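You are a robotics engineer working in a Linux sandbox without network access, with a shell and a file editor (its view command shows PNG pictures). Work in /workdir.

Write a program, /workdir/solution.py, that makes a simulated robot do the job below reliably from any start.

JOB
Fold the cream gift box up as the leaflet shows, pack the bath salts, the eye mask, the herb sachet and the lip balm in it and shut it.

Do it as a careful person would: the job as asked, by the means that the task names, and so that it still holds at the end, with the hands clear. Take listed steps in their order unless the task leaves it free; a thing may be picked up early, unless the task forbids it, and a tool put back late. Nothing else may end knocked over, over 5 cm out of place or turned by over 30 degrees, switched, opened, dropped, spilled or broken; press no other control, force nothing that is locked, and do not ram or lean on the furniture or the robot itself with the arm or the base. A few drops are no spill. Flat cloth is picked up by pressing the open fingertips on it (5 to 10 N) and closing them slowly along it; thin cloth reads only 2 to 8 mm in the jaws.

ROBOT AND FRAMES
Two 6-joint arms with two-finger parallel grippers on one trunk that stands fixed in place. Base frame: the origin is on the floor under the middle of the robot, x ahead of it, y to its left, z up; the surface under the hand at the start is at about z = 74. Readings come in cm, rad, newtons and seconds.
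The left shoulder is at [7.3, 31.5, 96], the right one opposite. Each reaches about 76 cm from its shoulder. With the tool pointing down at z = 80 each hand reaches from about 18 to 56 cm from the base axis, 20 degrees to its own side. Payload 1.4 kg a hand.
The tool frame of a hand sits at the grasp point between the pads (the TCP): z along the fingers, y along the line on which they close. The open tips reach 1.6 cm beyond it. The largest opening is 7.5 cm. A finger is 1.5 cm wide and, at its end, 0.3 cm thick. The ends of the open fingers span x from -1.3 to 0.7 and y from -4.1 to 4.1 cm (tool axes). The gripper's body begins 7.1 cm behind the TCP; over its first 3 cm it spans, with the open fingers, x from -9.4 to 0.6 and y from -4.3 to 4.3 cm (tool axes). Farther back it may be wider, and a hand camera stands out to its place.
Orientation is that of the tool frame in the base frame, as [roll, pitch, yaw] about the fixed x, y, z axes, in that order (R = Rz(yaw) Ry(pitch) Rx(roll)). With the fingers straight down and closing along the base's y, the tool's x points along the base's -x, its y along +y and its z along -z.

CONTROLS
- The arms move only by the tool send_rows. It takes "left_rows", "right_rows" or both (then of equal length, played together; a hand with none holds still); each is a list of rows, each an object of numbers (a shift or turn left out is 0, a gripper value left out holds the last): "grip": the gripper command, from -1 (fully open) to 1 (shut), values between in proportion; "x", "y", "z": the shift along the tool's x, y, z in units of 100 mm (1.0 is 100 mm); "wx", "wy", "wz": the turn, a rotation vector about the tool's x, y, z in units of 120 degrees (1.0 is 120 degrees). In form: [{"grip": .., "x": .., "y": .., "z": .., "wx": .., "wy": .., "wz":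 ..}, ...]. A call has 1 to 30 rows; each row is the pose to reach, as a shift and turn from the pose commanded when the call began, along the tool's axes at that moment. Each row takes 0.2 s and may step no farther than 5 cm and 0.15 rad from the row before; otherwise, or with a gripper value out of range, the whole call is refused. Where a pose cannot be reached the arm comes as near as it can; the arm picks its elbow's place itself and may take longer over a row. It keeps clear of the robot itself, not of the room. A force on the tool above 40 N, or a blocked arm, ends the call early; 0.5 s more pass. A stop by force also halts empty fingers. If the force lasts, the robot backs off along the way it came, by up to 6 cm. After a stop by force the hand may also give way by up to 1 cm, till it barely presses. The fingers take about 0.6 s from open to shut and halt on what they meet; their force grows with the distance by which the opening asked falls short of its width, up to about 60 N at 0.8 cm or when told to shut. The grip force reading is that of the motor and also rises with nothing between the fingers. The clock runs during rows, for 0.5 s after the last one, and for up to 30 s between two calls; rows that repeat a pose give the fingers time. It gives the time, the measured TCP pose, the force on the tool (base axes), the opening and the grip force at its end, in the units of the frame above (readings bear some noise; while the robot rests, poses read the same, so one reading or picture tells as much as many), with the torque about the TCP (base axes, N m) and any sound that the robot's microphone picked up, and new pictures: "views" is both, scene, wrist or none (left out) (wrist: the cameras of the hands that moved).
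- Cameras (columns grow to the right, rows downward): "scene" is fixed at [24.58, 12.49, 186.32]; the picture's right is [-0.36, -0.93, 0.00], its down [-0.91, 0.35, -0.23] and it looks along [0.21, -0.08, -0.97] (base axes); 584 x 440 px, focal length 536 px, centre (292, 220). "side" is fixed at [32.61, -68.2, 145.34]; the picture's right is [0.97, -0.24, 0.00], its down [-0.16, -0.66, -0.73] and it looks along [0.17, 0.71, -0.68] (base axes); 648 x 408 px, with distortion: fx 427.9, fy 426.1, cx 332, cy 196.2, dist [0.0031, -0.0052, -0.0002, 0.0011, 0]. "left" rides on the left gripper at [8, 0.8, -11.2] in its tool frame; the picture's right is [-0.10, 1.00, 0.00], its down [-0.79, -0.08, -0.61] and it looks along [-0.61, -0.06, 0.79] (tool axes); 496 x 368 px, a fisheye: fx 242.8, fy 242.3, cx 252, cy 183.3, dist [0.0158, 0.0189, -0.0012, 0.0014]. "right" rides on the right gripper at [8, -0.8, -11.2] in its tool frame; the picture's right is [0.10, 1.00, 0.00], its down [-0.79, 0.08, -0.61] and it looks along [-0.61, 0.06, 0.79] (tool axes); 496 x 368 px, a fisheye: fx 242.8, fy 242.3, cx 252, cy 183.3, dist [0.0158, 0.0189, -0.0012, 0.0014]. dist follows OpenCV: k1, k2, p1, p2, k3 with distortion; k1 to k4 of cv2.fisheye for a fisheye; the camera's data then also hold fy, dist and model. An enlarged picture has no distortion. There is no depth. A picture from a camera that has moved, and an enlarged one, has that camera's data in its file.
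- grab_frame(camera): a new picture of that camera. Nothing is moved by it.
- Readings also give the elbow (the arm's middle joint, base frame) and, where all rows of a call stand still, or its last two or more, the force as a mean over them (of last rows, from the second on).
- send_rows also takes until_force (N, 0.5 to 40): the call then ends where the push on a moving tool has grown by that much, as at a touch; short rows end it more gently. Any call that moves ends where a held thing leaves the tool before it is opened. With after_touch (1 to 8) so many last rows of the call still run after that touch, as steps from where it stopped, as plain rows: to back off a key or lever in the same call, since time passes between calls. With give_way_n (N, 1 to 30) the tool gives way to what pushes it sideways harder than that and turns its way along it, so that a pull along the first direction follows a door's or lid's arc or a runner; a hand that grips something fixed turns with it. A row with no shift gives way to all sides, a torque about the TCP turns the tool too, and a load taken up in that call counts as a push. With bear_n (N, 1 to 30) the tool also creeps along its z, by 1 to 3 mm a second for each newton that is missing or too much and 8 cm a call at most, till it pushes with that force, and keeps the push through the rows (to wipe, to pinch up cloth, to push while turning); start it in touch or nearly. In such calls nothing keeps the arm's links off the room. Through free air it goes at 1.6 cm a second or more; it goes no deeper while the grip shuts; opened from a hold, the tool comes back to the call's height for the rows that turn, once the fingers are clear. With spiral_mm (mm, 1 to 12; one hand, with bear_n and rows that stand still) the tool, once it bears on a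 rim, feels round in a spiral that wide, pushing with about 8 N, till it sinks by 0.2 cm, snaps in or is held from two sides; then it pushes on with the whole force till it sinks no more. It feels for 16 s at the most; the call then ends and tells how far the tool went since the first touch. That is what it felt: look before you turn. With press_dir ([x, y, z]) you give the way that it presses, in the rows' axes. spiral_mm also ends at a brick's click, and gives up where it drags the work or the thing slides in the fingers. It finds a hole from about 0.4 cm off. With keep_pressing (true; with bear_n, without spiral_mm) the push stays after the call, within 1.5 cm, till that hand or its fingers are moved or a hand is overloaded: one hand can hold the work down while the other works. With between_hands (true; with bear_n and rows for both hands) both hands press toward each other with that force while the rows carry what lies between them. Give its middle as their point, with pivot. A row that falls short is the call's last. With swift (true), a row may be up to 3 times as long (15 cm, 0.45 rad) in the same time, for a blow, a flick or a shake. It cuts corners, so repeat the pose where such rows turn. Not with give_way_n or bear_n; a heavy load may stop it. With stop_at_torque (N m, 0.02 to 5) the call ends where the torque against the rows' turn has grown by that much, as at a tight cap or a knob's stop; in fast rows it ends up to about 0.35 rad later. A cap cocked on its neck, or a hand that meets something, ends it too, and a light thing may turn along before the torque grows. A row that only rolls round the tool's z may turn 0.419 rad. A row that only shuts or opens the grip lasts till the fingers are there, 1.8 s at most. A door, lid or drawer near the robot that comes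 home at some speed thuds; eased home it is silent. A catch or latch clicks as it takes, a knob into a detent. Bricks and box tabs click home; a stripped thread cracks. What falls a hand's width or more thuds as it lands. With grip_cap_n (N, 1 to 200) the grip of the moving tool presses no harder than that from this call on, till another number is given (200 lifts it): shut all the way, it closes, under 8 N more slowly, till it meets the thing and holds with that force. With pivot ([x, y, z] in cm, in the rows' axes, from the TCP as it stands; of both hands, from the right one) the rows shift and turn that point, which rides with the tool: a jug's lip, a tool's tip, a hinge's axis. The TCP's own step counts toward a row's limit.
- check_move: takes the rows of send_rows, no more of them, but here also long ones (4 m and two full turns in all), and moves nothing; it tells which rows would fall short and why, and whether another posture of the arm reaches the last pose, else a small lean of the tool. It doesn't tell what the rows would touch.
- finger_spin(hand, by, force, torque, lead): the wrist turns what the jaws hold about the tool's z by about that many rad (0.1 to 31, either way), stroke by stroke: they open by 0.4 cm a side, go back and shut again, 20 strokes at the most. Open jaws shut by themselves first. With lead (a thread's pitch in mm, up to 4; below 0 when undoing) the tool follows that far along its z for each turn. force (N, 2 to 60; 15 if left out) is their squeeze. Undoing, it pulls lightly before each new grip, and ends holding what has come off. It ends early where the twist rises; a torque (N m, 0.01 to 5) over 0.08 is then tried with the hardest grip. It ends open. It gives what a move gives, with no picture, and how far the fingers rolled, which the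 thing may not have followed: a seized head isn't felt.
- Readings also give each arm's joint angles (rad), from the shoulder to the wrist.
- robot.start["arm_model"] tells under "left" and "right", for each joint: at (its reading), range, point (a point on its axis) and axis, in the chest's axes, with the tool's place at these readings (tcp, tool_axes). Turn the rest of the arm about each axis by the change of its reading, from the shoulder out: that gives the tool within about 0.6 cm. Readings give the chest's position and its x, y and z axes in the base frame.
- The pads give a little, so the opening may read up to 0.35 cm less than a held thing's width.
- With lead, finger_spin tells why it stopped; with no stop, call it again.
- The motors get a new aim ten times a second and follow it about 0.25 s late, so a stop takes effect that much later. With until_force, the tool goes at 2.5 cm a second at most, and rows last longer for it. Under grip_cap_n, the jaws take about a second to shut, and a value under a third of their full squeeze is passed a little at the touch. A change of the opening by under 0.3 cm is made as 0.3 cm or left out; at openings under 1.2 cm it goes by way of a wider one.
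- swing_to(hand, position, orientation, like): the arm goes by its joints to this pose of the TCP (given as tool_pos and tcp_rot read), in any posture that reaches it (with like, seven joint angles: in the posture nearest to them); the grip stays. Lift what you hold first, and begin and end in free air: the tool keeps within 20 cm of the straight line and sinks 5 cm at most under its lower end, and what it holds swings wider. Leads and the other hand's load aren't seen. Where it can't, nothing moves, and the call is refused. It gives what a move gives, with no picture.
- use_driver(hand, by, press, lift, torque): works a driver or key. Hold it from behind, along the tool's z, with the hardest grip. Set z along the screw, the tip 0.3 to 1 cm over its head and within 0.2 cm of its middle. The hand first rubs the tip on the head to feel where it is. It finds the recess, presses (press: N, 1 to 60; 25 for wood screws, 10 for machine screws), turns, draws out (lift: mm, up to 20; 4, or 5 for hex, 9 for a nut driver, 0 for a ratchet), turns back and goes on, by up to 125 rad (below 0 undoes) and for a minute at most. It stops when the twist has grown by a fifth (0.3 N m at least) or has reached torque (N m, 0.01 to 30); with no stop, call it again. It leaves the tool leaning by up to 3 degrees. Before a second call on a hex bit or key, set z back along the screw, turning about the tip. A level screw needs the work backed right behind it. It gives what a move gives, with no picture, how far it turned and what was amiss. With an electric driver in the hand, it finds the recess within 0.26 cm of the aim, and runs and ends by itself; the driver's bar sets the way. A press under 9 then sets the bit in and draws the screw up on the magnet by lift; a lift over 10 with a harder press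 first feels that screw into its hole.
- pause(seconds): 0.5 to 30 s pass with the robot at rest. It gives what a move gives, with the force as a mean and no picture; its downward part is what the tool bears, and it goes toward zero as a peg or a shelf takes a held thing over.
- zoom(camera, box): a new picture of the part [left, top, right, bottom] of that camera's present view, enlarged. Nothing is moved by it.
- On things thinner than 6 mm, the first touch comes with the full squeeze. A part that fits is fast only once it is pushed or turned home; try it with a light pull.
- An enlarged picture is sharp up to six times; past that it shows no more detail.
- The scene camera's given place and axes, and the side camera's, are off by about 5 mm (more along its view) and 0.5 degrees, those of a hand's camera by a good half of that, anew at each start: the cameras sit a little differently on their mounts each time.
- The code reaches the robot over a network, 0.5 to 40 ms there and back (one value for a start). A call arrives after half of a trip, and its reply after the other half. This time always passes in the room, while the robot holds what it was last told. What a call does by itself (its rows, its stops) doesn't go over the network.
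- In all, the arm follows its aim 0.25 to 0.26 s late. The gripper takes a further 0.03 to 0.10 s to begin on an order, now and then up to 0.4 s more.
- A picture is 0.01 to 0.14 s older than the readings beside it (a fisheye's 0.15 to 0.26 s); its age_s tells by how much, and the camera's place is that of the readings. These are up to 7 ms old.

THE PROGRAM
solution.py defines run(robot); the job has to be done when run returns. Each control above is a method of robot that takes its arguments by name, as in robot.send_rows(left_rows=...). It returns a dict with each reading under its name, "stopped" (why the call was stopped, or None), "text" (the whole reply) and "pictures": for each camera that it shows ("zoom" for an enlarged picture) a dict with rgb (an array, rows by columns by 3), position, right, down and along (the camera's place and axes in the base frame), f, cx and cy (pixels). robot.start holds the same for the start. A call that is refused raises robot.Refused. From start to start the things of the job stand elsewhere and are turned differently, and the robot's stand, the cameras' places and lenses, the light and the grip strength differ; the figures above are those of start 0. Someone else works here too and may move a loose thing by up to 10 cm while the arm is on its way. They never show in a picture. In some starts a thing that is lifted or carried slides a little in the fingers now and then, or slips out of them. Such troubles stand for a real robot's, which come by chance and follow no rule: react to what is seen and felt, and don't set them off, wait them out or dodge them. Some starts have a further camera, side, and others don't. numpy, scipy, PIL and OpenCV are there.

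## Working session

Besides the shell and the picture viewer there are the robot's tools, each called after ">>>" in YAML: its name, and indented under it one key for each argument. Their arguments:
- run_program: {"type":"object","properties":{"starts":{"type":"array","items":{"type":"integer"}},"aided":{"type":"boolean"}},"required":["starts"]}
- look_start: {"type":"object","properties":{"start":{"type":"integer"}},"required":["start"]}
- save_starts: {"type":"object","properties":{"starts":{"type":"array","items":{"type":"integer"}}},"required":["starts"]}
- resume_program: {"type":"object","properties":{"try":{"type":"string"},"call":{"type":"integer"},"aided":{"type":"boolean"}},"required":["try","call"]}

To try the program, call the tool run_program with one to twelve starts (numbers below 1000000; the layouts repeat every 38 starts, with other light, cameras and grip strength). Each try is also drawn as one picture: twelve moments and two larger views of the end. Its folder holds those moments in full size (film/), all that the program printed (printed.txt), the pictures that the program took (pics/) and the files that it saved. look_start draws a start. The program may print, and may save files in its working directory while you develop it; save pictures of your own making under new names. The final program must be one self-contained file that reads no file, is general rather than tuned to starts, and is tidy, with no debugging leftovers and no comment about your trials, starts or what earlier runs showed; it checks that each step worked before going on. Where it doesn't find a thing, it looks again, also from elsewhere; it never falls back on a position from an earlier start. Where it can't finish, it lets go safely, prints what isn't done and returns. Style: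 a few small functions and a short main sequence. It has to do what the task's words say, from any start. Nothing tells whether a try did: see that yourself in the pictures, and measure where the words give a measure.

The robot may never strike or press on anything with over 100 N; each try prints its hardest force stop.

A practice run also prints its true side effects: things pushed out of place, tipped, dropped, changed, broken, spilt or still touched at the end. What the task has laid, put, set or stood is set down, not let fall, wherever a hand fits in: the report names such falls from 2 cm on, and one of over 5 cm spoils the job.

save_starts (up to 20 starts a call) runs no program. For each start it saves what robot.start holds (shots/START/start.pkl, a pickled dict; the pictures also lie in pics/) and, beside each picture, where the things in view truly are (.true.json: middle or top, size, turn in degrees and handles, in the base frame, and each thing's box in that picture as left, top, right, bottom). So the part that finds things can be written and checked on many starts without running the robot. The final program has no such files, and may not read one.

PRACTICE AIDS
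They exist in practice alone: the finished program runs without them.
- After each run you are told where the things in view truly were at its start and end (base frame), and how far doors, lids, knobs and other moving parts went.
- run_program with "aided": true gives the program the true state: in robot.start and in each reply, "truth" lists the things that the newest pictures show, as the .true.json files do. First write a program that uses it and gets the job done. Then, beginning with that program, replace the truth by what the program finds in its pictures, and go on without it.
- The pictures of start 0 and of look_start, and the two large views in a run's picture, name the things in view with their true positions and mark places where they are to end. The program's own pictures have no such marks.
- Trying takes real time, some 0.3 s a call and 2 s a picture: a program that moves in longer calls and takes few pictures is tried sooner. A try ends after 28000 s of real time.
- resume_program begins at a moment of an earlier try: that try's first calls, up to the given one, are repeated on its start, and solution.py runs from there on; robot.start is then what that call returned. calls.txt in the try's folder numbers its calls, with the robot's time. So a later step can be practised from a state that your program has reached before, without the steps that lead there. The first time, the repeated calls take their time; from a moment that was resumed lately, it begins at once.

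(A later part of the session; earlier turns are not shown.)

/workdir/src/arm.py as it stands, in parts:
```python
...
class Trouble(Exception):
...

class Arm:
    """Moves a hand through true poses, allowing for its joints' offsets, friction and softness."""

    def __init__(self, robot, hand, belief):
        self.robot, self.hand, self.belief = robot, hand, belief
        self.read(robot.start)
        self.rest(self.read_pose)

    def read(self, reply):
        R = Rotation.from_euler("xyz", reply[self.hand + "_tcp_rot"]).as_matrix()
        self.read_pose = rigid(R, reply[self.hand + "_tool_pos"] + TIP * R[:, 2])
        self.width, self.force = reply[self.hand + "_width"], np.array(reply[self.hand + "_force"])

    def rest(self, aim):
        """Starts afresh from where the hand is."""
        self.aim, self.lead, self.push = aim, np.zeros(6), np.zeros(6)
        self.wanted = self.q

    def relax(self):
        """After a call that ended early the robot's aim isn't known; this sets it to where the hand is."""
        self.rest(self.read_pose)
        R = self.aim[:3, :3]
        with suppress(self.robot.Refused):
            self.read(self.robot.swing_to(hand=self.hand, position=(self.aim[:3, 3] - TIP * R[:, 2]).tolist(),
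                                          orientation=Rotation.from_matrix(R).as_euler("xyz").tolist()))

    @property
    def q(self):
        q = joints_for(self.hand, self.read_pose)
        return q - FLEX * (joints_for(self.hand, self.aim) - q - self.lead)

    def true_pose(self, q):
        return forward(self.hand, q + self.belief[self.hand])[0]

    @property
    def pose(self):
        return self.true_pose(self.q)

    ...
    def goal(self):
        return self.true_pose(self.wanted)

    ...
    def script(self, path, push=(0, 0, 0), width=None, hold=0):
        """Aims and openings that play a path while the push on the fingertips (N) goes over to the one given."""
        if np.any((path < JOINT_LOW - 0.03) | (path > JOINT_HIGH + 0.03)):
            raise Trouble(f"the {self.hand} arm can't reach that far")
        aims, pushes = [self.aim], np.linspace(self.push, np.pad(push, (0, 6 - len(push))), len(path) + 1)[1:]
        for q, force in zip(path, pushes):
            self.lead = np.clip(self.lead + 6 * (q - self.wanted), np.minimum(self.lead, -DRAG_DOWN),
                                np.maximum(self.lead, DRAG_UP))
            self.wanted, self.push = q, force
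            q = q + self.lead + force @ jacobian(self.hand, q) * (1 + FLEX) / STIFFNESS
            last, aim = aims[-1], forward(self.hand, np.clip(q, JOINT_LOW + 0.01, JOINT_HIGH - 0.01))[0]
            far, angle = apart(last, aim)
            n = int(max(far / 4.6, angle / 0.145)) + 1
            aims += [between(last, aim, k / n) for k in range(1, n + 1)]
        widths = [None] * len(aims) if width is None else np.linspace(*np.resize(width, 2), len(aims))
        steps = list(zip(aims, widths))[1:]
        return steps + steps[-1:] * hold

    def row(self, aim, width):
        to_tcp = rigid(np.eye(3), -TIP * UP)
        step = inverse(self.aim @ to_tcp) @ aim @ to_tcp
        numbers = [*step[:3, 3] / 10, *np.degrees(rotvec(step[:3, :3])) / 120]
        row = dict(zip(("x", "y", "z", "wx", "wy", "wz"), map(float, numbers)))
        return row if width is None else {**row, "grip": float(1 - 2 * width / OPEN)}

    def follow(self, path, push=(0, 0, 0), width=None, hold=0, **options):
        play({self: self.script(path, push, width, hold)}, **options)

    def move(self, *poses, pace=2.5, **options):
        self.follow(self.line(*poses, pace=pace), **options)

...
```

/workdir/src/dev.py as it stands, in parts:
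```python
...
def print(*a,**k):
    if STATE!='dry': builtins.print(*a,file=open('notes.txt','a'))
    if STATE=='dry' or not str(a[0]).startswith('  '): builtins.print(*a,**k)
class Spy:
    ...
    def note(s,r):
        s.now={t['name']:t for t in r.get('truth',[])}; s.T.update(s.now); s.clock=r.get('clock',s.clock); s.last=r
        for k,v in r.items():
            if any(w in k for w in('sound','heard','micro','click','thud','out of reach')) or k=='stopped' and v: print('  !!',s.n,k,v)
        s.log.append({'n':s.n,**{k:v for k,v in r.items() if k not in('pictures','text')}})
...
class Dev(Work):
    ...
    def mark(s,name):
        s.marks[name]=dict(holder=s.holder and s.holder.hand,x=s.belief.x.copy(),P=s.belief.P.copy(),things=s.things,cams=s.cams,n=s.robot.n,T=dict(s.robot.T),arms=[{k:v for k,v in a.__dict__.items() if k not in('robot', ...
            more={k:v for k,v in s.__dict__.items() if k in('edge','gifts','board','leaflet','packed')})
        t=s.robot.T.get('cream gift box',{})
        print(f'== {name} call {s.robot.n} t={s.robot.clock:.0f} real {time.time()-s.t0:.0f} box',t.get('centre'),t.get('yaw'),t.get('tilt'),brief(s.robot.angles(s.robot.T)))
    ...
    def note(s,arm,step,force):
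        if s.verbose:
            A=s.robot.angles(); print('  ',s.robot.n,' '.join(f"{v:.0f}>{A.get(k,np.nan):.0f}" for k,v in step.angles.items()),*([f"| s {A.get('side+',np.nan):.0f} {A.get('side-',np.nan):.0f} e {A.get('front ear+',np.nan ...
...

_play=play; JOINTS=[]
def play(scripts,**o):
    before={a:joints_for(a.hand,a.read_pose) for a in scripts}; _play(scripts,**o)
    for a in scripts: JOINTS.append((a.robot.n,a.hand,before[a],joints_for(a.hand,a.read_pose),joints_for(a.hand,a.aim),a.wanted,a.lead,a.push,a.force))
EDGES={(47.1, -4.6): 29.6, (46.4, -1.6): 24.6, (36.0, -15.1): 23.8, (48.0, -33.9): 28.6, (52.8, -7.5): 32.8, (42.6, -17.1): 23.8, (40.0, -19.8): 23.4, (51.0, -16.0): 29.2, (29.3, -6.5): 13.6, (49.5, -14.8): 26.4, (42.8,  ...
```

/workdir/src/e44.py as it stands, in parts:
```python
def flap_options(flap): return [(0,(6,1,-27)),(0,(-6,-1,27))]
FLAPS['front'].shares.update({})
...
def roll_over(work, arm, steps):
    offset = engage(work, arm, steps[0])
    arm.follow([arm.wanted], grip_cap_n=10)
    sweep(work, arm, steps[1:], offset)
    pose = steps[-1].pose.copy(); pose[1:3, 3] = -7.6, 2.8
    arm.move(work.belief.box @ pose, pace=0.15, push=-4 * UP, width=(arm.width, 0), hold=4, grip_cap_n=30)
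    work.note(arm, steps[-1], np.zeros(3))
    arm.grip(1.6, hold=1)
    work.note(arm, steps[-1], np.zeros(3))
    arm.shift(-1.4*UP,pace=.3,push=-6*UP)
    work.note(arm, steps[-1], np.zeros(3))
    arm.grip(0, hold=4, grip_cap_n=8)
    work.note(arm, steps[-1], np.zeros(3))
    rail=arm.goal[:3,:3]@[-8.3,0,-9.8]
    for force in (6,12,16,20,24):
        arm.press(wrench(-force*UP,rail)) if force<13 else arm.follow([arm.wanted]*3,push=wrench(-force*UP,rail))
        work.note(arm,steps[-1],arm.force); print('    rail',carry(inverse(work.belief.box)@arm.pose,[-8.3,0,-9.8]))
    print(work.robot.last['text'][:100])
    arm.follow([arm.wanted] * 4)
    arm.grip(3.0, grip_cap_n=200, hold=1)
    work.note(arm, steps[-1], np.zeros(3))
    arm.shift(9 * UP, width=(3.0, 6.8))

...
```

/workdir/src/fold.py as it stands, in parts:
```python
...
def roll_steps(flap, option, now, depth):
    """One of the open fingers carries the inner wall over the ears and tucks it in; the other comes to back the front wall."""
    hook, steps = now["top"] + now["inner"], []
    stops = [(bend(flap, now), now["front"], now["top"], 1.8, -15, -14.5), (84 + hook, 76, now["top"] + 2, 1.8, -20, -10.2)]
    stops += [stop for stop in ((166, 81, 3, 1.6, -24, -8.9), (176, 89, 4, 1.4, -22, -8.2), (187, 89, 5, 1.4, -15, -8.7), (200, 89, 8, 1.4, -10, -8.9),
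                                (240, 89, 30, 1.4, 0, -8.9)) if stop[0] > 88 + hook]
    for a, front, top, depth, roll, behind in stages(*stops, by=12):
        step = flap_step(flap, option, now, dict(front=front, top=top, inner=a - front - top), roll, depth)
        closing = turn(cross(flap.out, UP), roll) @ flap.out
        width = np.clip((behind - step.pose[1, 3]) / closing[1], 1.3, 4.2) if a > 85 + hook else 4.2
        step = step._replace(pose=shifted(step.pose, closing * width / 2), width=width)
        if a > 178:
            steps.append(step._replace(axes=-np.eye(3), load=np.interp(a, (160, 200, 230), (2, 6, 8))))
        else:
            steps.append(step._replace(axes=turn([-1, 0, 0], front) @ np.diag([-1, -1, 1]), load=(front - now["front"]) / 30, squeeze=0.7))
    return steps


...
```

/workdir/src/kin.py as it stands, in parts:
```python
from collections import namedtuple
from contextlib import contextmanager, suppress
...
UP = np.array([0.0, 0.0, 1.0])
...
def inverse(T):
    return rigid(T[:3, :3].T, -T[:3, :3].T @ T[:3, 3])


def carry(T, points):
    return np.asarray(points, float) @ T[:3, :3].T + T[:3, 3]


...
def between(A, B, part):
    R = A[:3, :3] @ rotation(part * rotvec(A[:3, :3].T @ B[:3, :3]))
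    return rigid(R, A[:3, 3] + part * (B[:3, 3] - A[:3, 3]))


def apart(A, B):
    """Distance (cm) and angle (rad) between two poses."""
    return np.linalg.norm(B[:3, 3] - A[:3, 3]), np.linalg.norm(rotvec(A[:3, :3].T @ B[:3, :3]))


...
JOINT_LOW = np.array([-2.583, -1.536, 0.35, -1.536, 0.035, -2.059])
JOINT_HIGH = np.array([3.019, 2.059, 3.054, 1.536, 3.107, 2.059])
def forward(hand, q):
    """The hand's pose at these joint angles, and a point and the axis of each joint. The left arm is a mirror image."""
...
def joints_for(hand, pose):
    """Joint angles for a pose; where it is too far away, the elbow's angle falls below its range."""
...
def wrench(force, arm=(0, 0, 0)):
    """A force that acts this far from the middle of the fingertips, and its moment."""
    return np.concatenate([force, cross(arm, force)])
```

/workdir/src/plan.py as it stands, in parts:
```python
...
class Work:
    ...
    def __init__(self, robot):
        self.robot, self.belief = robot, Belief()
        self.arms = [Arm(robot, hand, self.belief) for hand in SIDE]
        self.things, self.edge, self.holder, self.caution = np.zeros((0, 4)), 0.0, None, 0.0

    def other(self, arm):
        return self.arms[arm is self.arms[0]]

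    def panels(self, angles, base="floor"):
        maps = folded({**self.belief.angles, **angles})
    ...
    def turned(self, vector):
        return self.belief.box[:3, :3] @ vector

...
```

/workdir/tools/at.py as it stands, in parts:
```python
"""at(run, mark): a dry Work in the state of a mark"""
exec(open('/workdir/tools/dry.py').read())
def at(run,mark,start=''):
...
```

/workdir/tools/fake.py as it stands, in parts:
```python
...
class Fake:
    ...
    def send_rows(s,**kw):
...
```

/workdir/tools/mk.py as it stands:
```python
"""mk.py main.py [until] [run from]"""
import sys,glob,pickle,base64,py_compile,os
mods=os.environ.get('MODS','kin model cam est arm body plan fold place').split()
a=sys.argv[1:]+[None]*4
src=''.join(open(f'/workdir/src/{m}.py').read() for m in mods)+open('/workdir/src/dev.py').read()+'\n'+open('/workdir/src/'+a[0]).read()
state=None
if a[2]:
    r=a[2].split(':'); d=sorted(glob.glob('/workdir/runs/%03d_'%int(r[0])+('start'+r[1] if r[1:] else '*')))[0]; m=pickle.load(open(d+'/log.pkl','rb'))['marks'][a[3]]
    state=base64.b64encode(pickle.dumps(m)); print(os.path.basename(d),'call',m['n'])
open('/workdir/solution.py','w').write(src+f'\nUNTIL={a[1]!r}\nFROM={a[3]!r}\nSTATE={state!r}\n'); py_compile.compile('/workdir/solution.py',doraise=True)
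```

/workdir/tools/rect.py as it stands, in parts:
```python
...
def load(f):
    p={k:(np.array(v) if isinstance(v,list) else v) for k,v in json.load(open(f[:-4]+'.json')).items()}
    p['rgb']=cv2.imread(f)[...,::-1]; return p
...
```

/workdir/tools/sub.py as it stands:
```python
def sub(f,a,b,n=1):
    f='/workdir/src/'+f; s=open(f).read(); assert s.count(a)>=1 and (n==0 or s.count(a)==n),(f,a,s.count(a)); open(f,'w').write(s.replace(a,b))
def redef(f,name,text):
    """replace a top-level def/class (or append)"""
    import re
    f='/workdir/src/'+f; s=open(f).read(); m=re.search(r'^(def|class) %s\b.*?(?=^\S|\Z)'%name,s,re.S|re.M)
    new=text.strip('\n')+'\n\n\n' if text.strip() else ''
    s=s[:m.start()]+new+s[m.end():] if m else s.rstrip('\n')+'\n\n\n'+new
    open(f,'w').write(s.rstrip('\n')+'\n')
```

>>> resume_program:
  try: "058_start37"
  call: 328
  aided: true

```text
start 37: the program ran to its end; ended at 636 s after 30 calls; force stops 0; side effects: gift box front is still touched; gift box inner is still touched; gift box roll is still touched; picture: runs/064_start37/film.png
truly, at the start (base frame, cm): cream gift box middle [34.3, -6.1, 74.1], turned 176.0 degrees; bath salts middle [38.8, 39.3, 76.2], turned -179.0 degrees; cream gift box inside top [34.3, -6.3, 74.3], turned 176.0 degrees; eye mask middle [38.2, 31.7, 76.1], turned 176.0 degrees; herb sachet middle [37.7, 16.5, 76.1], turned 175.0 degrees; lip balm middle [38.3, 24.1, 76.2], turned -178.0 degrees; gift board middle [38.4, 27.9, 74.6], turned 178.0 degrees; cream gift box right side middle [23.3, -5.3, 74.1], turned to 0.0 degrees (shut 90.0, open 0.0); cream gift box right front ear middle [24.0, 5.1, 74.1], turned to -0.0 degrees (shut 90.0, open 0.0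); cream gift box front wall middle [35.1, 4.2, 74.1], turned to -0.0 degrees (shut 90.0, open 0.0); cream gift box right back ear middle [22.5, -15.6, 74.1], turned to 0.0 degrees (shut 90.0, open 0.0); cream gift box wall top middle [35.3, 7.0, 74.1], turned to -0.0 degrees (shut 90.0, open 0.0); cream gift box back wall middle [33.6, -16.5, 74.1], turned to -0.0 degrees (shut 90.0, open 0.0); cream gift box inner wall middle [35.5, 9.7, 74.1], turned to 0.0 degrees (shut 90.0, open 0.0); cream gift box left side middle [45.4, -6.9, 74.1], turned to 0.0 degrees (shut 90.0, open 0.0); cream gift box left front ear middle [46.2, 3.6, 74.1], turned to -0.0 degrees (shut 90.0, open 0.0)
truly, at the end (base frame, cm): cream gift box middle [36.1, -13.6, 74.1], turned -157.0 degrees; bath salts middle [38.8, 39.3, 76.2], turned -179.0 degrees; cream gift box inside top [36.2, -13.7, 74.3], turned -157.0 degrees; eye mask middle [38.2, 31.7, 76.1], turned 176.0 degrees; herb sachet middle [37.7, 16.5, 76.1], turned 175.0 degrees; lip balm middle [38.3, 24.1, 76.2], turned -178.0 degrees; cream gift box left front ear middle [38.5, -4.3, 76.8], turned to 89.5 degrees (shut 90.0, open 0.0); cream gift box inner wall middle [33.6, -7.9, 77.7], turned to 117.0 degrees (shut 90.0, open 0.0); cream gift box wall top middle [33.0, -6.4, 79.4], turned to 27.2 degrees (shut 90.0, open 0.0); cream gift box front wall middle [33.0, -6.3, 76.6], turned to 89.4 degrees (shut 90.0, open 0.0); cream gift box left side middle [44.2, -10.1, 76.6], turned to 85.8 degrees (shut 90.0, open 0.0); cream gift box back wall middle [40.2, -23.1, 74.1], turned to -0.0 degrees (shut 90.0, open 0.0); cream gift box right back ear middle [33.6, -23.2, 76.8], turned to 83.2 degrees (shut 90.0, open 0.0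); cream gift box left back ear middle [44.9, -18.5, 76.8], turned to 81.2 degrees (shut 90.0, open 0.0); cream gift box right side middle [28.0, -17.1, 76.6], turned to 85.8 degrees (shut 90.0, open 0.0); cream gift box right front ear middle [27.7, -8.9, 76.8], turned to 89.5 degrees (shut 90.0, open 0.0)
truly, parts that move: cream gift box right side turns from 90 (shut) to 0 (open) degrees: 0 at the start, 0 to 85.8 on the way, 85.8 at the end; cream gift box right front ear turns from 90 (shut) to 0 (open) degrees: -0 at the start, -0 to 91 on the way, 89.5 at the end; cream gift box front wall turns from 90 (shut) to 0 (open) degrees: -0 at the start, -0 to 90.6 on the way, 89.4 at the end; cream gift box right back ear turns from 90 (shut) to 0 (open) degrees: 0 at the start, 0 to 83.2 on the way, 83.2 at the end; cream gift box wall top turns from 90 (shut) to 0 (open) degrees: -0 at the start, -0 to 27.3 on the way, 27.2 at the end; cream gift box back wall turns from 90 (shut) to 0 (open) degrees: -0 at the start, -0 to -0 on the way, -0 at the end; cream gift box inner wall turns from 90 (shut) to 0 (open) degrees: 0 at the start, 0 to 117 on the way, 117 at the end; cream gift box left side turns from 90 (shut) to 0 (open) degrees: 0 at the start, 0 to 85.8 on the way, 85.8 at the end
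TROUBLE a move was stopped: stopped in row 1 (left hand): the held thing left the tool; the commanded pose is now the measured one
== trouble call 358 t=636 real 45 box [36.1, -13.6, 74.1] -157.0 0 s+=86 fE+=90 f=89 bE+=83 top=27 inner=117 s-=86 fE-=90 wing+=1 bE-=81
```

```bash
cd /workdir && tail -n +20 runs/064_start37/notes.txt | cut -c1-170
```

```text
   355 89>89 24>24 116>113 | s 84 84 e 90 90 w 3.18 [-5.98 -6.3   3.53] lack [-0.02 -1.03 -0.26] F [ 0.   8.  11.7]
   356 89>89 30>27 121>115 | s 85 85 e 90 90 w 2.92 [-5.95 -6.41  3.34] lack [-0.05 -1.11 -0.36] F [-0.   8.5 11.4]
  !! 357 stopped stopped in row 1 (left hand): the held thing left the tool; the commanded pose is now the measured one
TROUBLE a move was stopped: stopped in row 1 (left hand): the held thing left the tool; the commanded pose is now the measured one
== trouble call 358 t=636 real 45 box [36.1, -13.6, 74.1] -157.0 0 s+=86 fE+=90 f=89 bE+=83 top=27 inner=117 s-=86 fE-=90 wing+=1 bE-=81
```

```bash
cd /workdir && cat > /tmp/ed.py <<'EOF'
import sys; sys.path.insert(0,'/workdir/tools')
from sub import *
redef('arm.py','play','')
sub('arm.py','''        aims, pushes = [self.aim], np.linspace''','''        aims, pushes = [], np.linspace''')
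sub('arm.py','''            last, aim = aims[-1], forward(self.hand, np.clip(q, JOINT_LOW + 0.01, JOINT_HIGH - 0.01))[0]
            far, angle = apart(last, aim)
            n = int(max(far / 4.6, angle / 0.145)) + 1
            aims += [between(last, aim, k / n) for k in range(1, n + 1)]
        widths = [None] * len(aims) if width is None else np.linspace(*np.resize(width, 2), len(aims))
        steps = list(zip(aims, widths))[1:]
''','''            aims.append(forward(self.hand, np.clip(q, JOINT_LOW + 0.01, JOINT_HIGH - 0.01))[0])
        widths = [None] * len(aims) if width is None else np.linspace(*np.resize(width, 2), len(aims) + 1)[1:]
        steps = list(zip(aims, widths))
''')
sub('arm.py','''    def follow(self, path, push=(0, 0, 0), width=None, hold=0, **options):
        play({self: self.script(path, push, width, hold)}, **options)
''','''    def play(self, steps, **options):
        """Sends such a script. Where card that slides between the jaws has ended a call, the rest is sent anew."""
        slips = 0
        while steps:
            steps = in_short_steps(self.aim, steps)
            part, steps = steps[:30], steps[30:]
            reply = self.robot.send_rows(**{self.hand + "_rows": [self.row(*step) for step in part]}, **options)
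            self.read(reply)
            why = reply["stopped"] or next((why for key, why in reply.items() if "out of reach" in key), None)
            if not why:
                self.aim = part[-1][0]
            elif "left the tool" in why and slips < 5:
                done = re.search(r"row (\\d+)", why)
                self.aim, steps, slips = self.read_pose, part[int(done[1]) - 1 if done else 0:] + steps, slips + 1
            else:
                missed = np.linalg.norm(self.goal[:3, 3] - self.true_pose(joints_for(self.hand, self.read_pose))[:3, 3])
                self.relax()
                if missed > 1.5:
                    raise Trouble(f"a move was stopped: {why}")
                return

    def follow(self, path, push=(0, 0, 0), width=None, hold=0, **options):
        self.play(self.script(path, push, width, hold), **options)
''')
sub('arm.py','''class Arm:
''','''def in_short_steps(last, steps):
    """The same aims and openings, with more in between where a row would be too long."""
    short = []
    for aim, width in steps:
        far, angle = apart(last, aim)
        n = int(max(far / 4.6, angle / 0.145)) + 1
        short, last = short + [(between(last, aim, k / n), width) for k in range(1, n + 1)], aim
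    return short


class Arm:
''')
sub('kin.py','from collections import','import re\nfrom collections import')
sub('dev.py','''_play=play; JOINTS=[]
def play(scripts,**o):
    before={a:joints_for(a.hand,a.read_pose) for a in scripts}; _play(scripts,**o)
    for a in scripts: JOINTS.append((a.robot.n,a.hand,before[a],joints_for(a.hand,a.read_pose),joints_for(a.hand,a.aim),a.wanted,a.lead,a.push,a.force))
''','''_play=Arm.play; JOINTS=[]
def play(a,steps,**o):
    before=joints_for(a.hand,a.read_pose); _play(a,steps,**o)
    JOINTS.append((a.robot.n,a.hand,before,joints_for(a.hand,a.read_pose),joints_for(a.hand,a.aim),a.wanted,a.lead,a.push,a.force))
Arm.play=play
''')
sub('e44.py','''    arm.follow([arm.wanted], grip_cap_n=10)
''','''    arm.follow([arm.wanted], grip_cap_n=18)
''')
EOF
python3 /tmp/ed.py; python3 tools/mk.py e44.py roll 58 crease
```

```text
058_start37 call 328
```

>>> resume_program:
  try: "058_start37"
  call: 328
  aided: true

```text
start 37: the program ran to its end; ended at 666 s after 48 calls; force stops 0; side effects: gift box is still touched; picture: runs/065_start37/film.png
truly, at the start (base frame, cm): cream gift box middle [34.3, -6.1, 74.1], turned 176.0 degrees; bath salts middle [38.8, 39.3, 76.2], turned -179.0 degrees; cream gift box inside top [34.3, -6.3, 74.3], turned 176.0 degrees; eye mask middle [38.2, 31.7, 76.1], turned 176.0 degrees; herb sachet middle [37.7, 16.5, 76.1], turned 175.0 degrees; lip balm middle [38.3, 24.1, 76.2], turned -178.0 degrees; gift board middle [38.4, 27.9, 74.6], turned 178.0 degrees; cream gift box right side middle [23.3, -5.3, 74.1], turned to 0.0 degrees (shut 90.0, open 0.0); cream gift box right front ear middle [24.0, 5.1, 74.1], turned to -0.0 degrees (shut 90.0, open 0.0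); cream gift box front wall middle [35.1, 4.2, 74.1], turned to -0.0 degrees (shut 90.0, open 0.0); cream gift box right back ear middle [22.5, -15.6, 74.1], turned to 0.0 degrees (shut 90.0, open 0.0); cream gift box wall top middle [35.3, 7.0, 74.1], turned to -0.0 degrees (shut 90.0, open 0.0); cream gift box back wall middle [33.6, -16.5, 74.1], turned to -0.0 degrees (shut 90.0, open 0.0); cream gift box inner wall middle [35.5, 9.7, 74.1], turned to 0.0 degrees (shut 90.0, open 0.0); cream gift box left side middle [45.4, -6.9, 74.1], turned to 0.0 degrees (shut 90.0, open 0.0); cream gift box left front ear middle [46.2, 3.6, 74.1], turned to -0.0 degrees (shut 90.0, open 0.0)
truly, at the end (base frame, cm): cream gift box middle [35.9, -13.3, 74.1], turned -157.0 degrees; bath salts middle [38.8, 39.3, 76.2], turned -179.0 degrees; cream gift box inside top [35.9, -13.4, 74.3], turned -157.0 degrees; eye mask middle [38.2, 31.7, 76.1], turned 176.0 degrees; herb sachet middle [37.7, 16.5, 76.1], turned 175.0 degrees; lip balm middle [38.3, 24.1, 76.2], turned -178.0 degrees; cream gift box back wall middle [40.0, -22.8, 74.1], turned to -0.0 degrees (shut 90.0, open 0.0); cream gift box right back ear middle [33.2, -23.0, 76.9], turned to 83.2 degrees (shut 90.0, open 0.0); cream gift box left back ear middle [44.9, -18.0, 77.0], turned to 81.2 degrees (shut 90.0, open 0.0); cream gift box inner wall middle [32.4, -5.2, 79.6], turned to 72.5 degrees (shut 90.0, open 0.0); cream gift box right side middle [27.6, -16.8, 76.6], turned to 82.1 degrees (shut 90.0, open 0.0); cream gift box left side middle [44.2, -9.6, 76.6], turned to 79.6 degrees (shut 90.0, open 0.0); cream gift box left front ear middle [38.5, -3.6, 77.1], turned to 84.5 degrees (shut 90.0, open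 0.0); cream gift box wall top middle [31.5, -3.2, 78.4], turned to 33.4 degrees (shut 90.0, open 0.0); cream gift box front wall middle [32.1, -4.6, 76.1], turned to 52.2 degrees (shut 90.0, open 0.0); cream gift box right front ear middle [27.2, -8.6, 77.0], turned to 86.8 degrees (shut 90.0, open 0.0)
truly, parts that move: cream gift box right side turns from 90 (shut) to 0 (open) degrees: 0 at the start, 0 to 88 on the way, 82.1 at the end; cream gift box right front ear turns from 90 (shut) to 0 (open) degrees: -0 at the start, -0 to 91.8 on the way, 86.8 at the end; cream gift box front wall turns from 90 (shut) to 0 (open) degrees: -0 at the start, -0 to 90.7 on the way, 52.2 at the end; cream gift box right back ear turns from 90 (shut) to 0 (open) degrees: 0 at the start, 0 to 83.2 on the way, 83.2 at the end; cream gift box wall top turns from 90 (shut) to 0 (open) degrees: -0 at the start, -0 to 60.6 on the way, 33.4 at the end; cream gift box back wall turns from 90 (shut) to 0 (open) degrees: -0 at the start, -0.2 to -0 on the way, -0 at the end; cream gift box inner wall turns from 90 (shut) to 0 (open) degrees: 0 at the start, 0 to 124.7 on the way, 72.5 at the end; cream gift box left side turns from 90 (shut) to 0 (open) degrees: 0 at the start, 0 to 88 on the way, 79.6 at the end
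clock: 662.4
left_tool_pos: [37.17, -4.78, 78.31]
left_tcp_rot: [3.112, -0.494, 0.461]
left_force: [
TROUBLE the front doesn't stay up
== trouble call 376 t=666 real 85 box [35.9, -13.3, 74.1] -157.0 0 s+=82 fE+=87 f=52 bE+=83 top=33 inner=72 s-=80 fE-=84 wing+=1 bE-=81
```

```bash
cd /workdir && tail -n +10 runs/065_start37/notes.txt | cut -c1-170
```

```text
   347 89>91 4>2 83>78 | s 82 78 e 91 91 w 3.59 [-6.08 -6.34  6.39] lack [ 0.08 -0.25 -1.  ] F [-0.  -0.7  1.6]
   348 89>91 5>4 93>92 | s 82 79 e 92 91 w 3.89 [-6.02 -6.04  5.58] lack [ 0.02 -0.79 -0.64] F [0.  0.  4.7]
   349 89>90 5>4 93>97 | s 82 79 e 90 90 w 3.89 [-6.09 -6.13  5.39] lack [ 0.09 -0.7  -0.44] F [0.  2.  6.3]
   350 89>90 6>7 98>101 | s 82 80 e 90 90 w 3.92 [-6.05 -6.3   5.03] lack [ 0.05 -0.6  -0.35] F [-0.   3.2  7.6]
   351 89>90 8>9 103>104 | s 82 81 e 90 90 w 3.92 [-6.02 -6.35  4.75] lack [ 0.02 -0.63 -0.33] F [-0.   3.9  8.6]
   352 89>91 14>11 108>106 | s 82 82 e 91 91 w 3.92 [-6.06 -6.36  4.59] lack [ 0.06 -0.7  -0.6 ] F [-0.   4.5  9.4]
   353 89>91 14>13 108>108 | s 82 82 e 91 91 w 3.92 [-6.01 -6.41  4.4 ] lack [ 0.01 -0.65 -0.4 ] F [-0.   5.1 10.2]
   354 89>91 19>15 112>110 | s 83 83 e 91 91 w 3.92 [-5.98 -6.33  4.09] lack [-0.02 -0.85 -0.48] F [-0.   5.5 11. ]
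   355 89>90 19>17 112>112 | s 83 83 e 91 91 w 3.92 [-6.01 -6.39  3.92] lack [ 0.01 -0.78 -0.31] F [-0.   6.2 11.3]
   356 89>89 24>22 116>113 | s 84 84 e 90 90 w 3.26 [-6.03 -6.21  3.7 ] lack [ 0.03 -1.12 -0.43] F [-0.   6.6 11.8]
   357 89>89 24>22 116>114 | s 84 84 e 90 90 w 3.22 [-5.99 -6.36  3.54] lack [-0.01 -0.97 -0.27] F [-0.   7.8 11.9]
   358 89>89 30>26 121>116 | s 85 85 e 90 90 w 2.92 [-5.97 -6.36  3.47] lack [-0.03 -1.17 -0.5 ] F [-0.   8.3 11.6]
   359 89>89 30>27 121>116 | s 85 85 e 90 90 w 2.85 [-5.95 -6.45  3.35] lack [-0.05 -1.07 -0.37] F [-0.   9.  11.9]
   360 89>90 30>40 121>125 | s 87 87 e 90 90 w 1.48 [-5.93 -7.12  3.23] lack [-0.07 -0.48 -0.43] F [0. 0. 0.]
  !! 361 left hand out of reach, approached as far as the arm can row 1 (row 1: the arm can't take that pose from this posture; short by 0.0 cm and 0.087 rad)
   362 89>90 30>38 121>123 | s 87 87 e 90 90 w 1.7 [-6.01 -7.11  3.28] lack [-0.   -0.01 -0.01] F [0. 0. 0.]
  !! 363 stopped stopped in row 5 (left hand): the held thing left the tool; the commanded pose is now the measured one
   364 89>90 30>44 121>123 | s 87 87 e 90 90 w 1.44 [-5.98 -7.26  3.17] lack [-0.03  0.14 -1.3 ] F [0. 0. 0.]
   365 89>90 30>44 121>122 | s 87 87 e 90 90 w 1.41 [-5.93 -7.25  3.17] lack [-0.08  0.14 -1.3 ] F [0. 0. 0.]
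   366 89>90 30>45 121>122 | s 88 88 e 90 90 w 1.41 [-5.94 -7.27  3.19] lack [ 0.01  0.01 -0.01] F [ 0.7 -0.3  8.3]
    rail [ 5.88 -7.24  8.21]
   368 89>91 30>57 121>122 | s 88 88 e 90 90 w 0.89 [-5.89 -7.43  3.14] lack [-0.05  0.16  0.05] F [ 0.9 -1.2 13. ]
    rail [ 5.92 -7.36  8.17]
   369 89>90 30>59 121>121 | s 88 88 e 90 90 w 0.89 [-5.8  -7.35  3.15] lack [-0.15  0.09  0.04] F [ 0.7 -1.1 16.4]
    rail [ 6.02 -7.33  8.17]
   370 89>90 30>60 121>120 | s 88 88 e 90 90 w 0.89 [-5.82 -7.36  3.16] lack [-0.12  0.09  0.03] F [ 0.6 -0.6 22.1]
    rail [ 5.99 -7.33  8.2 ]
   371 89>90 30>60 121>119 | s 88 88 e 90 90 w 0.89 [-5.78 -7.5   3.07] lack [-0.16  0.24  0.12] F [-0.5  0.2 25.1]
    rail [ 6.03 -7.42  8.11]
clock: 662.4
left_tool_pos: [37.17, -4.78, 78.31]
left_tcp_rot: [3.112, -0.494, 0.461]
left_force: [
   373 89>88 30>47 121>102 | s 88 88 e 89 89 w 3.0 [-5.91 -6.89  3.15] lack [-0.04 -0.38  0.03] F [0. 0. 0.]
TROUBLE the front doesn't stay up
== trouble call 376 t=666 real 85 box [35.9, -13.3, 74.1] -157.0 0 s+=82 fE+=87 f=52 bE+=83 top=33 inner=72 s-=80 fE-=84 wing+=1 bE-=81
```

```bash
cd /workdir && python3 - <<'EOF'
import pickle
d=pickle.load(open('runs/065_start37/log.pkl','rb'))
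for l in d['log'][-20:-3]: print(l['n'],l.get('left_force'),l.get('right_force'),l.get('left_width'),l.get('left_finger_force'),l.get('left_moment'))
EOF
cat > /tmp/ed.py <<'EOF'
import sys; sys.path.insert(0,'/workdir/tools')
from sub import *
sub('fold.py','''(176, 89, 4, 1.4, -22, -8.2), (187, 89, 5, 1.4, -15, -8.7), (200, 89, 8, 1.4, -10, -8.9),
                                (240, 89, 30, 1.4, 0, -8.9))''','''(176, 89, 4, 1.2, -22, -8.2), (187, 89, 5, 1.0, -15, -8.7), (200, 89, 8, 1.0, -10, -9.5),
                                (245, 89, 35, 0.8, 0, -9.8))''')
sub('fold.py','''closing[1], 1.3, 4.2) if''','''closing[1], 1.3, 6.0) if''')
s=open('/workdir/src/e44.py').read()
a=s.index('    pose = steps[-1].pose.copy()'); b=s.index("    print(work.robot.last")
s=s[:a]+'''    pose = steps[-1].pose.copy(); pose[1:3, 3] = -7.2, 1.0
    arm.move(work.belief.box @ pose, pace=0.2, push=work.turned([0,-6,-10]), width=(arm.width, 3.2), hold=2)
    work.note(arm, steps[-1], arm.force)
    rail=arm.goal[:3,:3]@[-8.3,0,-9.8]
    pose[1:3, 3] = -7.55, 1.4
    arm.move(work.belief.box @ pose, pace=0.08, push=wrench(-10*UP,rail), width=(3.2,1.0), hold=2, grip_cap_n=20)
    work.note(arm, steps[-1], arm.force)
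    for force in (14,18,22,25):
        arm.follow([arm.wanted]*3,push=wrench(-force*UP,rail))
        work.note(arm,steps[-1],arm.force); print('    rail',carry(inverse(work.belief.box)@arm.pose,[-8.3,0,-9.8]),work.robot.last['left_moment'],work.robot.last['left_finger_force'])
'''+s[b:].replace("    print(work.robot.last['text'][:100])\n","")
open('/workdir/src/e44.py','w').write(s)
EOF
python3 /tmp/ed.py; python3 tools/mk.py e44.py roll 58 crease
```

```text
357 [1.1, -4.3, 14.6] [2.8, -0.2, 25.1] 3.22 3.5 [-0.35, 0.34, 0.08]
358 [1.3, -1.4, 14.8] [3.3, -1.0, 25.4] 2.92 10.1 [-0.39, 0.5, 0.0]
359 [1.5, -2.5, 15.1] [2.6, -0.8, 23.8] 2.85 5.6 [-0.4, 0.53, 0.06]
360 [1.2, -2.8, 4.5] [3.0, -1.0, 25.8] 1.48 19.1 [-0.15, 0.1, -0.03]
361 [0.5, -0.9, -0.4] [3.2, -0.7, 24.5] 1.7 4.1 [-0.04, 0.0, -0.07]
362 [0.2, 0.5, -0.3] [2.8, -1.6, 26.0] 1.7 4.6 [-0.06, -0.03, -0.05]
363 [-0.1, -0.7, 0.0] [1.0, 0.3, 1.2] 1.44 8.0 [0.0, -0.09, -0.04]
364 [-3.2, 6.6, 15.5] [1.2, 0.1, -0.1] 1.44 6.1 [-0.33, 0.92, -0.11]
365 [-2.7, 4.7, 14.7] [0.4, -0.1, 1.6] 1.41 6.0 [-0.23, 0.98, 0.0]
366 [0.7, -0.3, 8.3] [0.8, 0.8, 1.9] 1.41 4.9 [-0.29, 0.84, 0.03]
367 [-0.2, -0.7, 11.2] [1.4, 0.1, 1.4] 1.11 6.3 [-0.29, 0.84, 0.09]
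368 [0.9, -1.2, 13.0] [0.9, -0.5, 1.9] 0.89 17.6 [-0.23, 1.17, 0.25]
369 [0.7, -1.1, 16.4] [0.8, 0.7, 1.6] 0.89 16.3 [-0.35, 1.56, 0.26]
370 [0.6, -0.6, 22.1] [1.3, 0.6, 1.2] 0.89 10.2 [-0.55, 2.09, 0.4]
371 [-0.5, 0.2, 25.1] [2.0, 0.3, 1.5] 0.89 10.3 [-0.86, 2.46, 0.27]
372 [-1.1, 1.7, 2.9] [1.6, 1.6, 0.8] 0.89 10.8 [-0.17, 0.45, 0.09]
373 [-0.8, 3.6, 2.9] [0.8, 0.5, 1.1] 3.0 0.3 [-0.04, 0.06, -0.05]
058_start37 call 328
```

>>> resume_program:
  try: "058_start37"
  call: 328
  aided: true

```text
start 37: the program ran to its end; ended at 598 s after 0 calls; force stops 0; side effects: none; picture: runs/066_start37/film.png
truly, at the start (base frame, cm): cream gift box middle [34.3, -6.1, 74.1], turned 176.0 degrees; bath salts middle [38.8, 39.3, 76.2], turned -179.0 degrees; cream gift box inside top [34.3, -6.3, 74.3], turned 176.0 degrees; eye mask middle [38.2, 31.7, 76.1], turned 176.0 degrees; herb sachet middle [37.7, 16.5, 76.1], turned 175.0 degrees; lip balm middle [38.3, 24.1, 76.2], turned -178.0 degrees; gift board middle [38.4, 27.9, 74.6], turned 178.0 degrees; cream gift box right side middle [23.3, -5.3, 74.1], turned to 0.0 degrees (shut 90.0, open 0.0); cream gift box right front ear middle [24.0, 5.1, 74.1], turned to -0.0 degrees (shut 90.0, open 0.0); cream gift box front wall middle [35.1, 4.2, 74.1], turned to -0.0 degrees (shut 90.0, open 0.0); cream gift box right back ear middle [22.5, -15.6, 74.1], turned to 0.0 degrees (shut 90.0, open 0.0); cream gift box wall top middle [35.3, 7.0, 74.1], turned to -0.0 degrees (shut 90.0, open 0.0); cream gift box back wall middle [33.6, -16.5, 74.1], turned to -0.0 degrees (shut 90.0, open 0.0); cream gift box inner wall middle [35.5, 9.7, 74.1], turned to 0.0 degrees (shut 90.0, open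 0.0); cream gift box left side middle [45.4, -6.9, 74.1], turned to 0.0 degrees (shut 90.0, open 0.0); cream gift box left front ear middle [46.2, 3.6, 74.1], turned to -0.0 degrees (shut 90.0, open 0.0)
truly, at the end (base frame, cm): cream gift box middle [36.0, -13.3, 74.2], turned -156.0 degrees; bath salts middle [38.8, 39.3, 76.2], turned -179.0 degrees; cream gift box inside top [36.0, -13.5, 74.3], turned -156.0 degrees; eye mask middle [38.2, 31.7, 76.1], turned 176.0 degrees; herb sachet middle [37.7, 16.5, 76.1], turned 175.0 degrees; lip balm middle [38.3, 24.1, 76.2], turned -178.0 degrees; cream gift box inner wall middle [31.4, -2.8, 80.0], turned to 66.5 degrees (shut 90.0, open 0.0); cream gift box wall top middle [31.2, -2.4, 77.5], turned to 1.2 degrees (shut 90.0, open 0.0); cream gift box front wall middle [32.0, -4.3, 75.7], turned to 39.9 degrees (shut 90.0, open 0.0); cream gift box right front ear middle [27.3, -8.7, 77.0], turned to 86.6 degrees (shut 90.0, open 0.0); cream gift box left front ear middle [38.6, -3.6, 77.1], turned to 84.5 degrees (shut 90.0, open 0.0); cream gift box right side middle [27.7, -16.9, 76.6], turned to 81.9 degrees (shut 90.0, open 0.0); cream gift box left side middle [44.3, -9.7, 76.6], turned to 78.8 degrees (shut 90.0, open 0.0); cream gift box right back ear middle [33.4, -23.1, 77.0], turned to 83.2 degrees (shut 90.0, open 0.0); cream gift box left back ear middle [45.1, -18.0, 77.1], turned to 81.2 degrees (shut 90.0, open 0.0); cream gift box back wall middle [40.1, -22.8, 74.2], turned to -0.0 degrees (shut 90.0, open 0.0)
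truly, parts that move: cream gift box right side turns from 90 (shut) to 0 (open) degrees: 0 at the start, 0 to 81.9 on the way, 81.9 at the end; cream gift box right front ear turns from 90 (shut) to 0 (open) degrees: -0 at the start, -0 to 86.6 on the way, 86.6 at the end; cream gift box front wall turns from 90 (shut) to 0 (open) degrees: -0 at the start, -0 to 39.9 on the way, 39.9 at the end; cream gift box right back ear turns from 90 (shut) to 0 (open) degrees: 0 at the start, 0 to 83.2 on the way, 83.2 at the end; cream gift box wall top turns from 90 (shut) to 0 (open) degrees: -0 at the start, -0 to 1.2 on the way, 1.2 at the end; cream gift box back wall turns from 90 (shut) to 0 (open) degrees: -0 at the start, -0 to -0 on the way, -0 at the end; cream gift box inner wall turns from 90 (shut) to 0 (open) degrees: 0 at the start, 0 to 66.5 on the way, 66.5 at the end; cream gift box left side turns from 90 (shut) to 0 (open) degrees: 0 at the start, 0 to 78.8 on the way, 78.8 at the end
TROUBLE the hands find no room for it
== trouble call 328 t=598 real 2 box [36.0, -13.3, 74.2] -156.0 0 s+=82 fE+=87 f=40 bE+=83 top=1 inner=66 s-=79 fE-=84 wing+=1 bE-=81
```

```bash
cd /workdir && tail -n +9 runs/066_start37/notes.txt | cut -c1-170
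```

```text
(no output)
```

```bash
cd /workdir && cat > /tmp/ed.py <<'EOF'
import sys; sys.path.insert(0,'/workdir/tools')
from sub import *
sub('e44.py','(6,1,-27)','(5,1,-17)'); sub('e44.py','(-6,-1,27)','(-5,-1,17)')
sub('arm.py','''            if not why:
                self.aim = part[-1][0]
''','''            if reply["stopped"]:
                self.partner.resume(reply)
            if not why:
                self.aim = part[-1][0]
''')
sub('arm.py','''    @property
    def q(self):''','''    def resume(self, reply):
        """A stop of the other arm has taken this one's push off, too."""
        self.read(reply)
        aim, self.aim = self.aim, self.read_pose
        if np.any(self.push):
            self.play([(between(self.aim, aim, part), None) for part in (0.4, 0.7, 1.0)])
        else:
            self.rest(self.aim)

    @property
    def q(self):''')
sub('arm.py','''        self.robot, self.hand, self.belief = robot, hand, belief
''','''        self.robot, self.hand, self.belief, self.partner = robot, hand, belief, None
''')
sub('plan.py','''        self.things, self.edge''','''        self.arms[0].partner, self.arms[1].partner = self.arms[::-1]
        self.things, self.edge''')
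sub('plan.py','''    def other(self, arm):
        return self.arms[arm is self.arms[0]]

''','')
import re,glob
for f in ('plan','fold','place','dev','e44'):
    p=f'/workdir/src/{f}.py'; s=open(p).read(); s=re.sub(r'work\.other\((\w+)\)',r'\1.partner',s); s=s.replace("not in('robot','belief')","not in('robot','belief','partner')"); open(p,'w').write(s)
EOF
python3 /tmp/ed.py; sed -i 's/\[-8.3,0,-9.8\]/[-7.5,0,-6.3]/g' src/e44.py; python3 tools/mk.py e44.py roll 58 crease
```

```text
058_start37 call 328
```

>>> resume_program:
  try: "058_start37"
  call: 328
  aided: true

```text
start 37: the program ran to its end; ended at 652 s after 44 calls; force stops 0; side effects: gift box is still touched; picture: runs/067_start37/film.png
truly, at the start (base frame, cm): cream gift box middle [34.3, -6.1, 74.1], turned 176.0 degrees; bath salts middle [38.8, 39.3, 76.2], turned -179.0 degrees; cream gift box inside top [34.3, -6.3, 74.3], turned 176.0 degrees; eye mask middle [38.2, 31.7, 76.1], turned 176.0 degrees; herb sachet middle [37.7, 16.5, 76.1], turned 175.0 degrees; lip balm middle [38.3, 24.1, 76.2], turned -178.0 degrees; gift board middle [38.4, 27.9, 74.6], turned 178.0 degrees; cream gift box right side middle [23.3, -5.3, 74.1], turned to 0.0 degrees (shut 90.0, open 0.0); cream gift box right front ear middle [24.0, 5.1, 74.1], turned to -0.0 degrees (shut 90.0, open 0.0); cream gift box front wall middle [35.1, 4.2, 74.1], turned to -0.0 degrees (shut 90.0, open 0.0); cream gift box right back ear middle [22.5, -15.6, 74.1], turned to 0.0 degrees (shut 90.0, open 0.0); cream gift box wall top middle [35.3, 7.0, 74.1], turned to -0.0 degrees (shut 90.0, open 0.0); cream gift box back wall middle [33.6, -16.5, 74.1], turned to -0.0 degrees (shut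 90.0, open 0.0); cream gift box inner wall middle [35.5, 9.7, 74.1], turned to 0.0 degrees (shut 90.0, open 0.0); cream gift box left side middle [45.4, -6.9, 74.1], turned to 0.0 degrees (shut 90.0, open 0.0); cream gift box left front ear middle [46.2, 3.6, 74.1], turned to -0.0 degrees (shut 90.0, open 0.0)
truly, at the end (base frame, cm): cream gift box middle [36.0, -13.3, 74.1], turned -157.0 degrees; bath salts middle [38.8, 39.3, 76.2], turned -179.0 degrees; cream gift box inside top [36.0, -13.5, 74.3], turned -157.0 degrees; eye mask middle [38.2, 31.7, 76.1], turned 176.0 degrees; herb sachet middle [37.7, 16.5, 76.1], turned 175.0 degrees; lip balm middle [38.3, 24.1, 76.2], turned -178.0 degrees; cream gift box back wall middle [40.1, -22.8, 74.1], turned to 0.0 degrees (shut 90.0, open 0.0); cream gift box inner wall middle [31.9, -3.9, 80.6], turned to 67.5 degrees (shut 90.0, open 0.0); cream gift box right back ear middle [33.4, -23.0, 76.9], turned to 83.2 degrees (shut 90.0, open 0.0); cream gift box left back ear middle [45.0, -18.1, 77.0], turned to 81.2 degrees (shut 90.0, open 0.0); cream gift box right side middle [27.7, -16.9, 76.6], turned to 82.1 degrees (shut 90.0, open 0.0); cream gift box left front ear middle [38.6, -3.6, 77.1], turned to 84.5 degrees (shut 90.0, open 0.0); cream gift box wall top middle [31.5, -3.0, 78.2], turned to 0.9 degrees (shut 90.0, open 0.0); cream gift box left side middle [44.3, -9.7, 76.6], turned to 79.6 degrees (shut 90.0, open 0.0); cream gift box front wall middle [32.2, -4.6, 76.1], turned to 50.9 degrees (shut 90.0, open 0.0); cream gift box right front ear middle [27.3, -8.6, 77.0], turned to 86.8 degrees (shut 90.0, open 0.0)
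truly, parts that move: cream gift box right side turns from 90 (shut) to 0 (open) degrees: 0 at the start, 0 to 85.9 on the way, 82.1 at the end; cream gift box right front ear turns from 90 (shut) to 0 (open) degrees: -0 at the start, -0 to 99 on the way, 86.8 at the end; cream gift box front wall turns from 90 (shut) to 0 (open) degrees: -0 at the start, -0 to 91.6 on the way, 50.9 at the end; cream gift box right back ear turns from 90 (shut) to 0 (open) degrees: 0 at the start, 0 to 83.2 on the way, 83.2 at the end; cream gift box wall top turns from 90 (shut) to 0 (open) degrees: -0 at the start, -0 to 9.2 on the way, 0.9 at the end; cream gift box back wall turns from 90 (shut) to 0 (open) degrees: -0 at the start, -0 to -0 on the way, 0 at the end; cream gift box inner wall turns from 90 (shut) to 0 (open) degrees: 0 at the start, 0 to 105.9 on the way, 67.5 at the end; cream gift box left side turns from 90 (shut) to 0 (open) degrees: 0 at the start, 0 to 85.9 on the way, 79.6 at the end
TROUBLE the front doesn't stay up
== trouble call 372 t=652 real 66 box [36.0, -13.3, 74.1] -157.0 0 s+=82 fE+=87 f=51 bE+=83 top=1 inner=68 s-=80 fE-=84 wing+=1 bE-=81
```

```bash
cd /workdir && head -1 runs/067_start37/notes.txt; tail -n +9 runs/067_start37/notes.txt | cut -c1-170
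```

```text
  plan 1.1 at [ 36.   -13.3  204.02] left (5, 1, -17) pin [-0.   2.5] [0.16 0.49 0.86] [ 0.9  0.4 -0.4] 3.2s
   346 81>85 3>2 82>71 | s 82 78 e 88 88 w 3.29 [-4.97 -6.89  6.73] lack [-0.03 -0.59 -0.9 ] F [ 0.  -0.7  1.4]
   347 89>92 4>2 83>68 | s 82 78 e 99 96 w 3.7 [-5.1  -6.07  6.81] lack [ 0.1  -0.42 -1.45] F [-0.  -0.7  1.6]
   348 89>91 5>2 93>72 | s 82 78 e 97 95 w 4.29 [-5.18 -5.62  6.77] lack [ 0.18 -1.01 -1.93] F [0.  0.  4.7]
   349 89>91 5>2 93>73 | s 82 78 e 97 94 w 4.29 [-5.19 -5.57  6.84] lack [ 0.19 -1.07 -1.99] F [-0.   1.4  7.4]
   350 89>90 6>2 98>75 | s 82 78 e 90 90 w 4.55 [-5.12 -5.48  6.83] lack [ 0.12 -1.37 -2.32] F [ 0.   2.5 10. ]
   351 89>87 6>2 98>80 | s 82 78 e 89 89 w 4.55 [-5.1  -5.81  6.8 ] lack [ 0.1  -1.05 -2.3 ] F [ 0.   3.4 11.4]
   352 89>74 8>5 103>95 | s 82 78 e 87 86 w 4.59 [-5.12 -6.94  6.41] lack [ 0.12 -0.16 -2.22] F [ 0.   3.8 13.3]
   353 89>73 8>5 103>96 | s 82 79 e 87 85 w 4.59 [-5.12 -6.96  6.4 ] lack [ 0.12 -0.14 -2.21] F [ 0.   3.  14.5]
   354 89>74 15>5 108>97 | s 82 79 e 87 86 w 4.59 [-5.13 -6.97  6.17] lack [ 0.13 -0.24 -2.55] F [ 0.   2.5 16.1]
   355 89>73 15>5 108>98 | s 82 80 e 87 86 w 4.59 [-5.15 -6.98  6.22] lack [ 0.15 -0.23 -2.59] F [ 0.   2.1 16.7]
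   356 89>73 22>6 112>99 | s 81 81 e 87 86 w 4.59 [-5.17 -7.04  6.01] lack [ 0.17 -0.35 -2.91] F [ 0.   1.9 18. ]
   357 89>73 22>6 112>99 | s 81 81 e 87 86 w 4.59 [-5.18 -7.05  6.04] lack [ 0.18 -0.35 -2.93] F [ 0.   1.8 18.3]
   358 89>72 28>6 116>101 | s 82 82 e 86 86 w 4.33 [-5.16 -7.24  5.84] lack [ 0.16 -0.4  -3.2 ] F [ 0.   1.7 19.1]
   359 89>72 28>6 116>101 | s 82 82 e 86 86 w 4.33 [-5.14 -7.24  5.82] lack [ 0.14 -0.4  -3.18] F [ 0.   1.6 19.3]
   360 89>73 35>6 121>103 | s 84 84 e 87 87 w 3.81 [-5.15 -7.47  5.9 ] lack [ 0.15 -0.46 -3.64] F [-0.   1.6 19.5]
   361 89>73 35>6 121>103 | s 84 84 e 87 87 w 3.81 [-5.14 -7.53  5.81] lack [ 0.14 -0.41 -3.56] F [ 0.   1.6 19.6]
   362 89>73 35>7 121>105 | s 85 85 e 87 87 w 3.37 [-5.18 -7.8   5.57] lack [ 0.18  0.6  -4.57] F [-8.1  0.5 28.4]
   363 89>76 35>9 121>106 | s 86 86 e 88 88 w 1.11 [-5.42 -8.47  6.15] lack [ 0.42  0.92 -4.75] F [-8.4  1.9 22. ]
   364 89>76 35>9 121>106 | s 86 86 e 88 88 w 1.11 [-5.41 -8.45  6.16] lack [ 0.41  0.9  -4.76] F [-9.3 -2.1 25.5]
    rail [ 4.03 -8.37  8.77] [0.07, 0.41, 0.13] 5.8
   365 89>76 35>9 121>106 | s 86 86 e 88 88 w 1.11 [-5.39 -8.43  6.15] lack [ 0.39  0.88 -4.75] F [-10.8   0.   28.9]
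    rail [ 4.12 -8.44  8.52] [-0.06, 0.3, 0.08] 6.6
   366 89>76 35>9 121>106 | s 86 86 e 88 88 w 1.11 [-5.36 -8.76  5.66] lack [ 0.36  1.21 -4.26] F [-10.2  -2.2  31.3]
    rail [ 4.15 -8.73  7.98] [-0.05, 0.37, 0.04] 6.6
   367 89>76 35>9 121>106 | s 86 86 e 88 88 w 1.11 [-5.36 -8.65  5.72] lack [ 0.36  1.1  -4.32] F [-13.    3.3  34.3]
    rail [ 4.19 -8.7   7.87] [-0.21, 0.35, 0.07] 6.6
   369 89>90 35>4 121>88 | s 82 80 e 90 90 w 3.03 [-5.58 -6.38  6.32] lack [ 0.58 -1.17 -4.92] F [0. 0. 0.]
TROUBLE the front doesn't stay up
== trouble call 372 t=652 real 66 box [36.0, -13.3, 74.1] -157.0 0 s+=82 fE+=87 f=51 bE+=83 top=1 inner=68 s-=80 fE-=84 wing+=1 bE-=81
```

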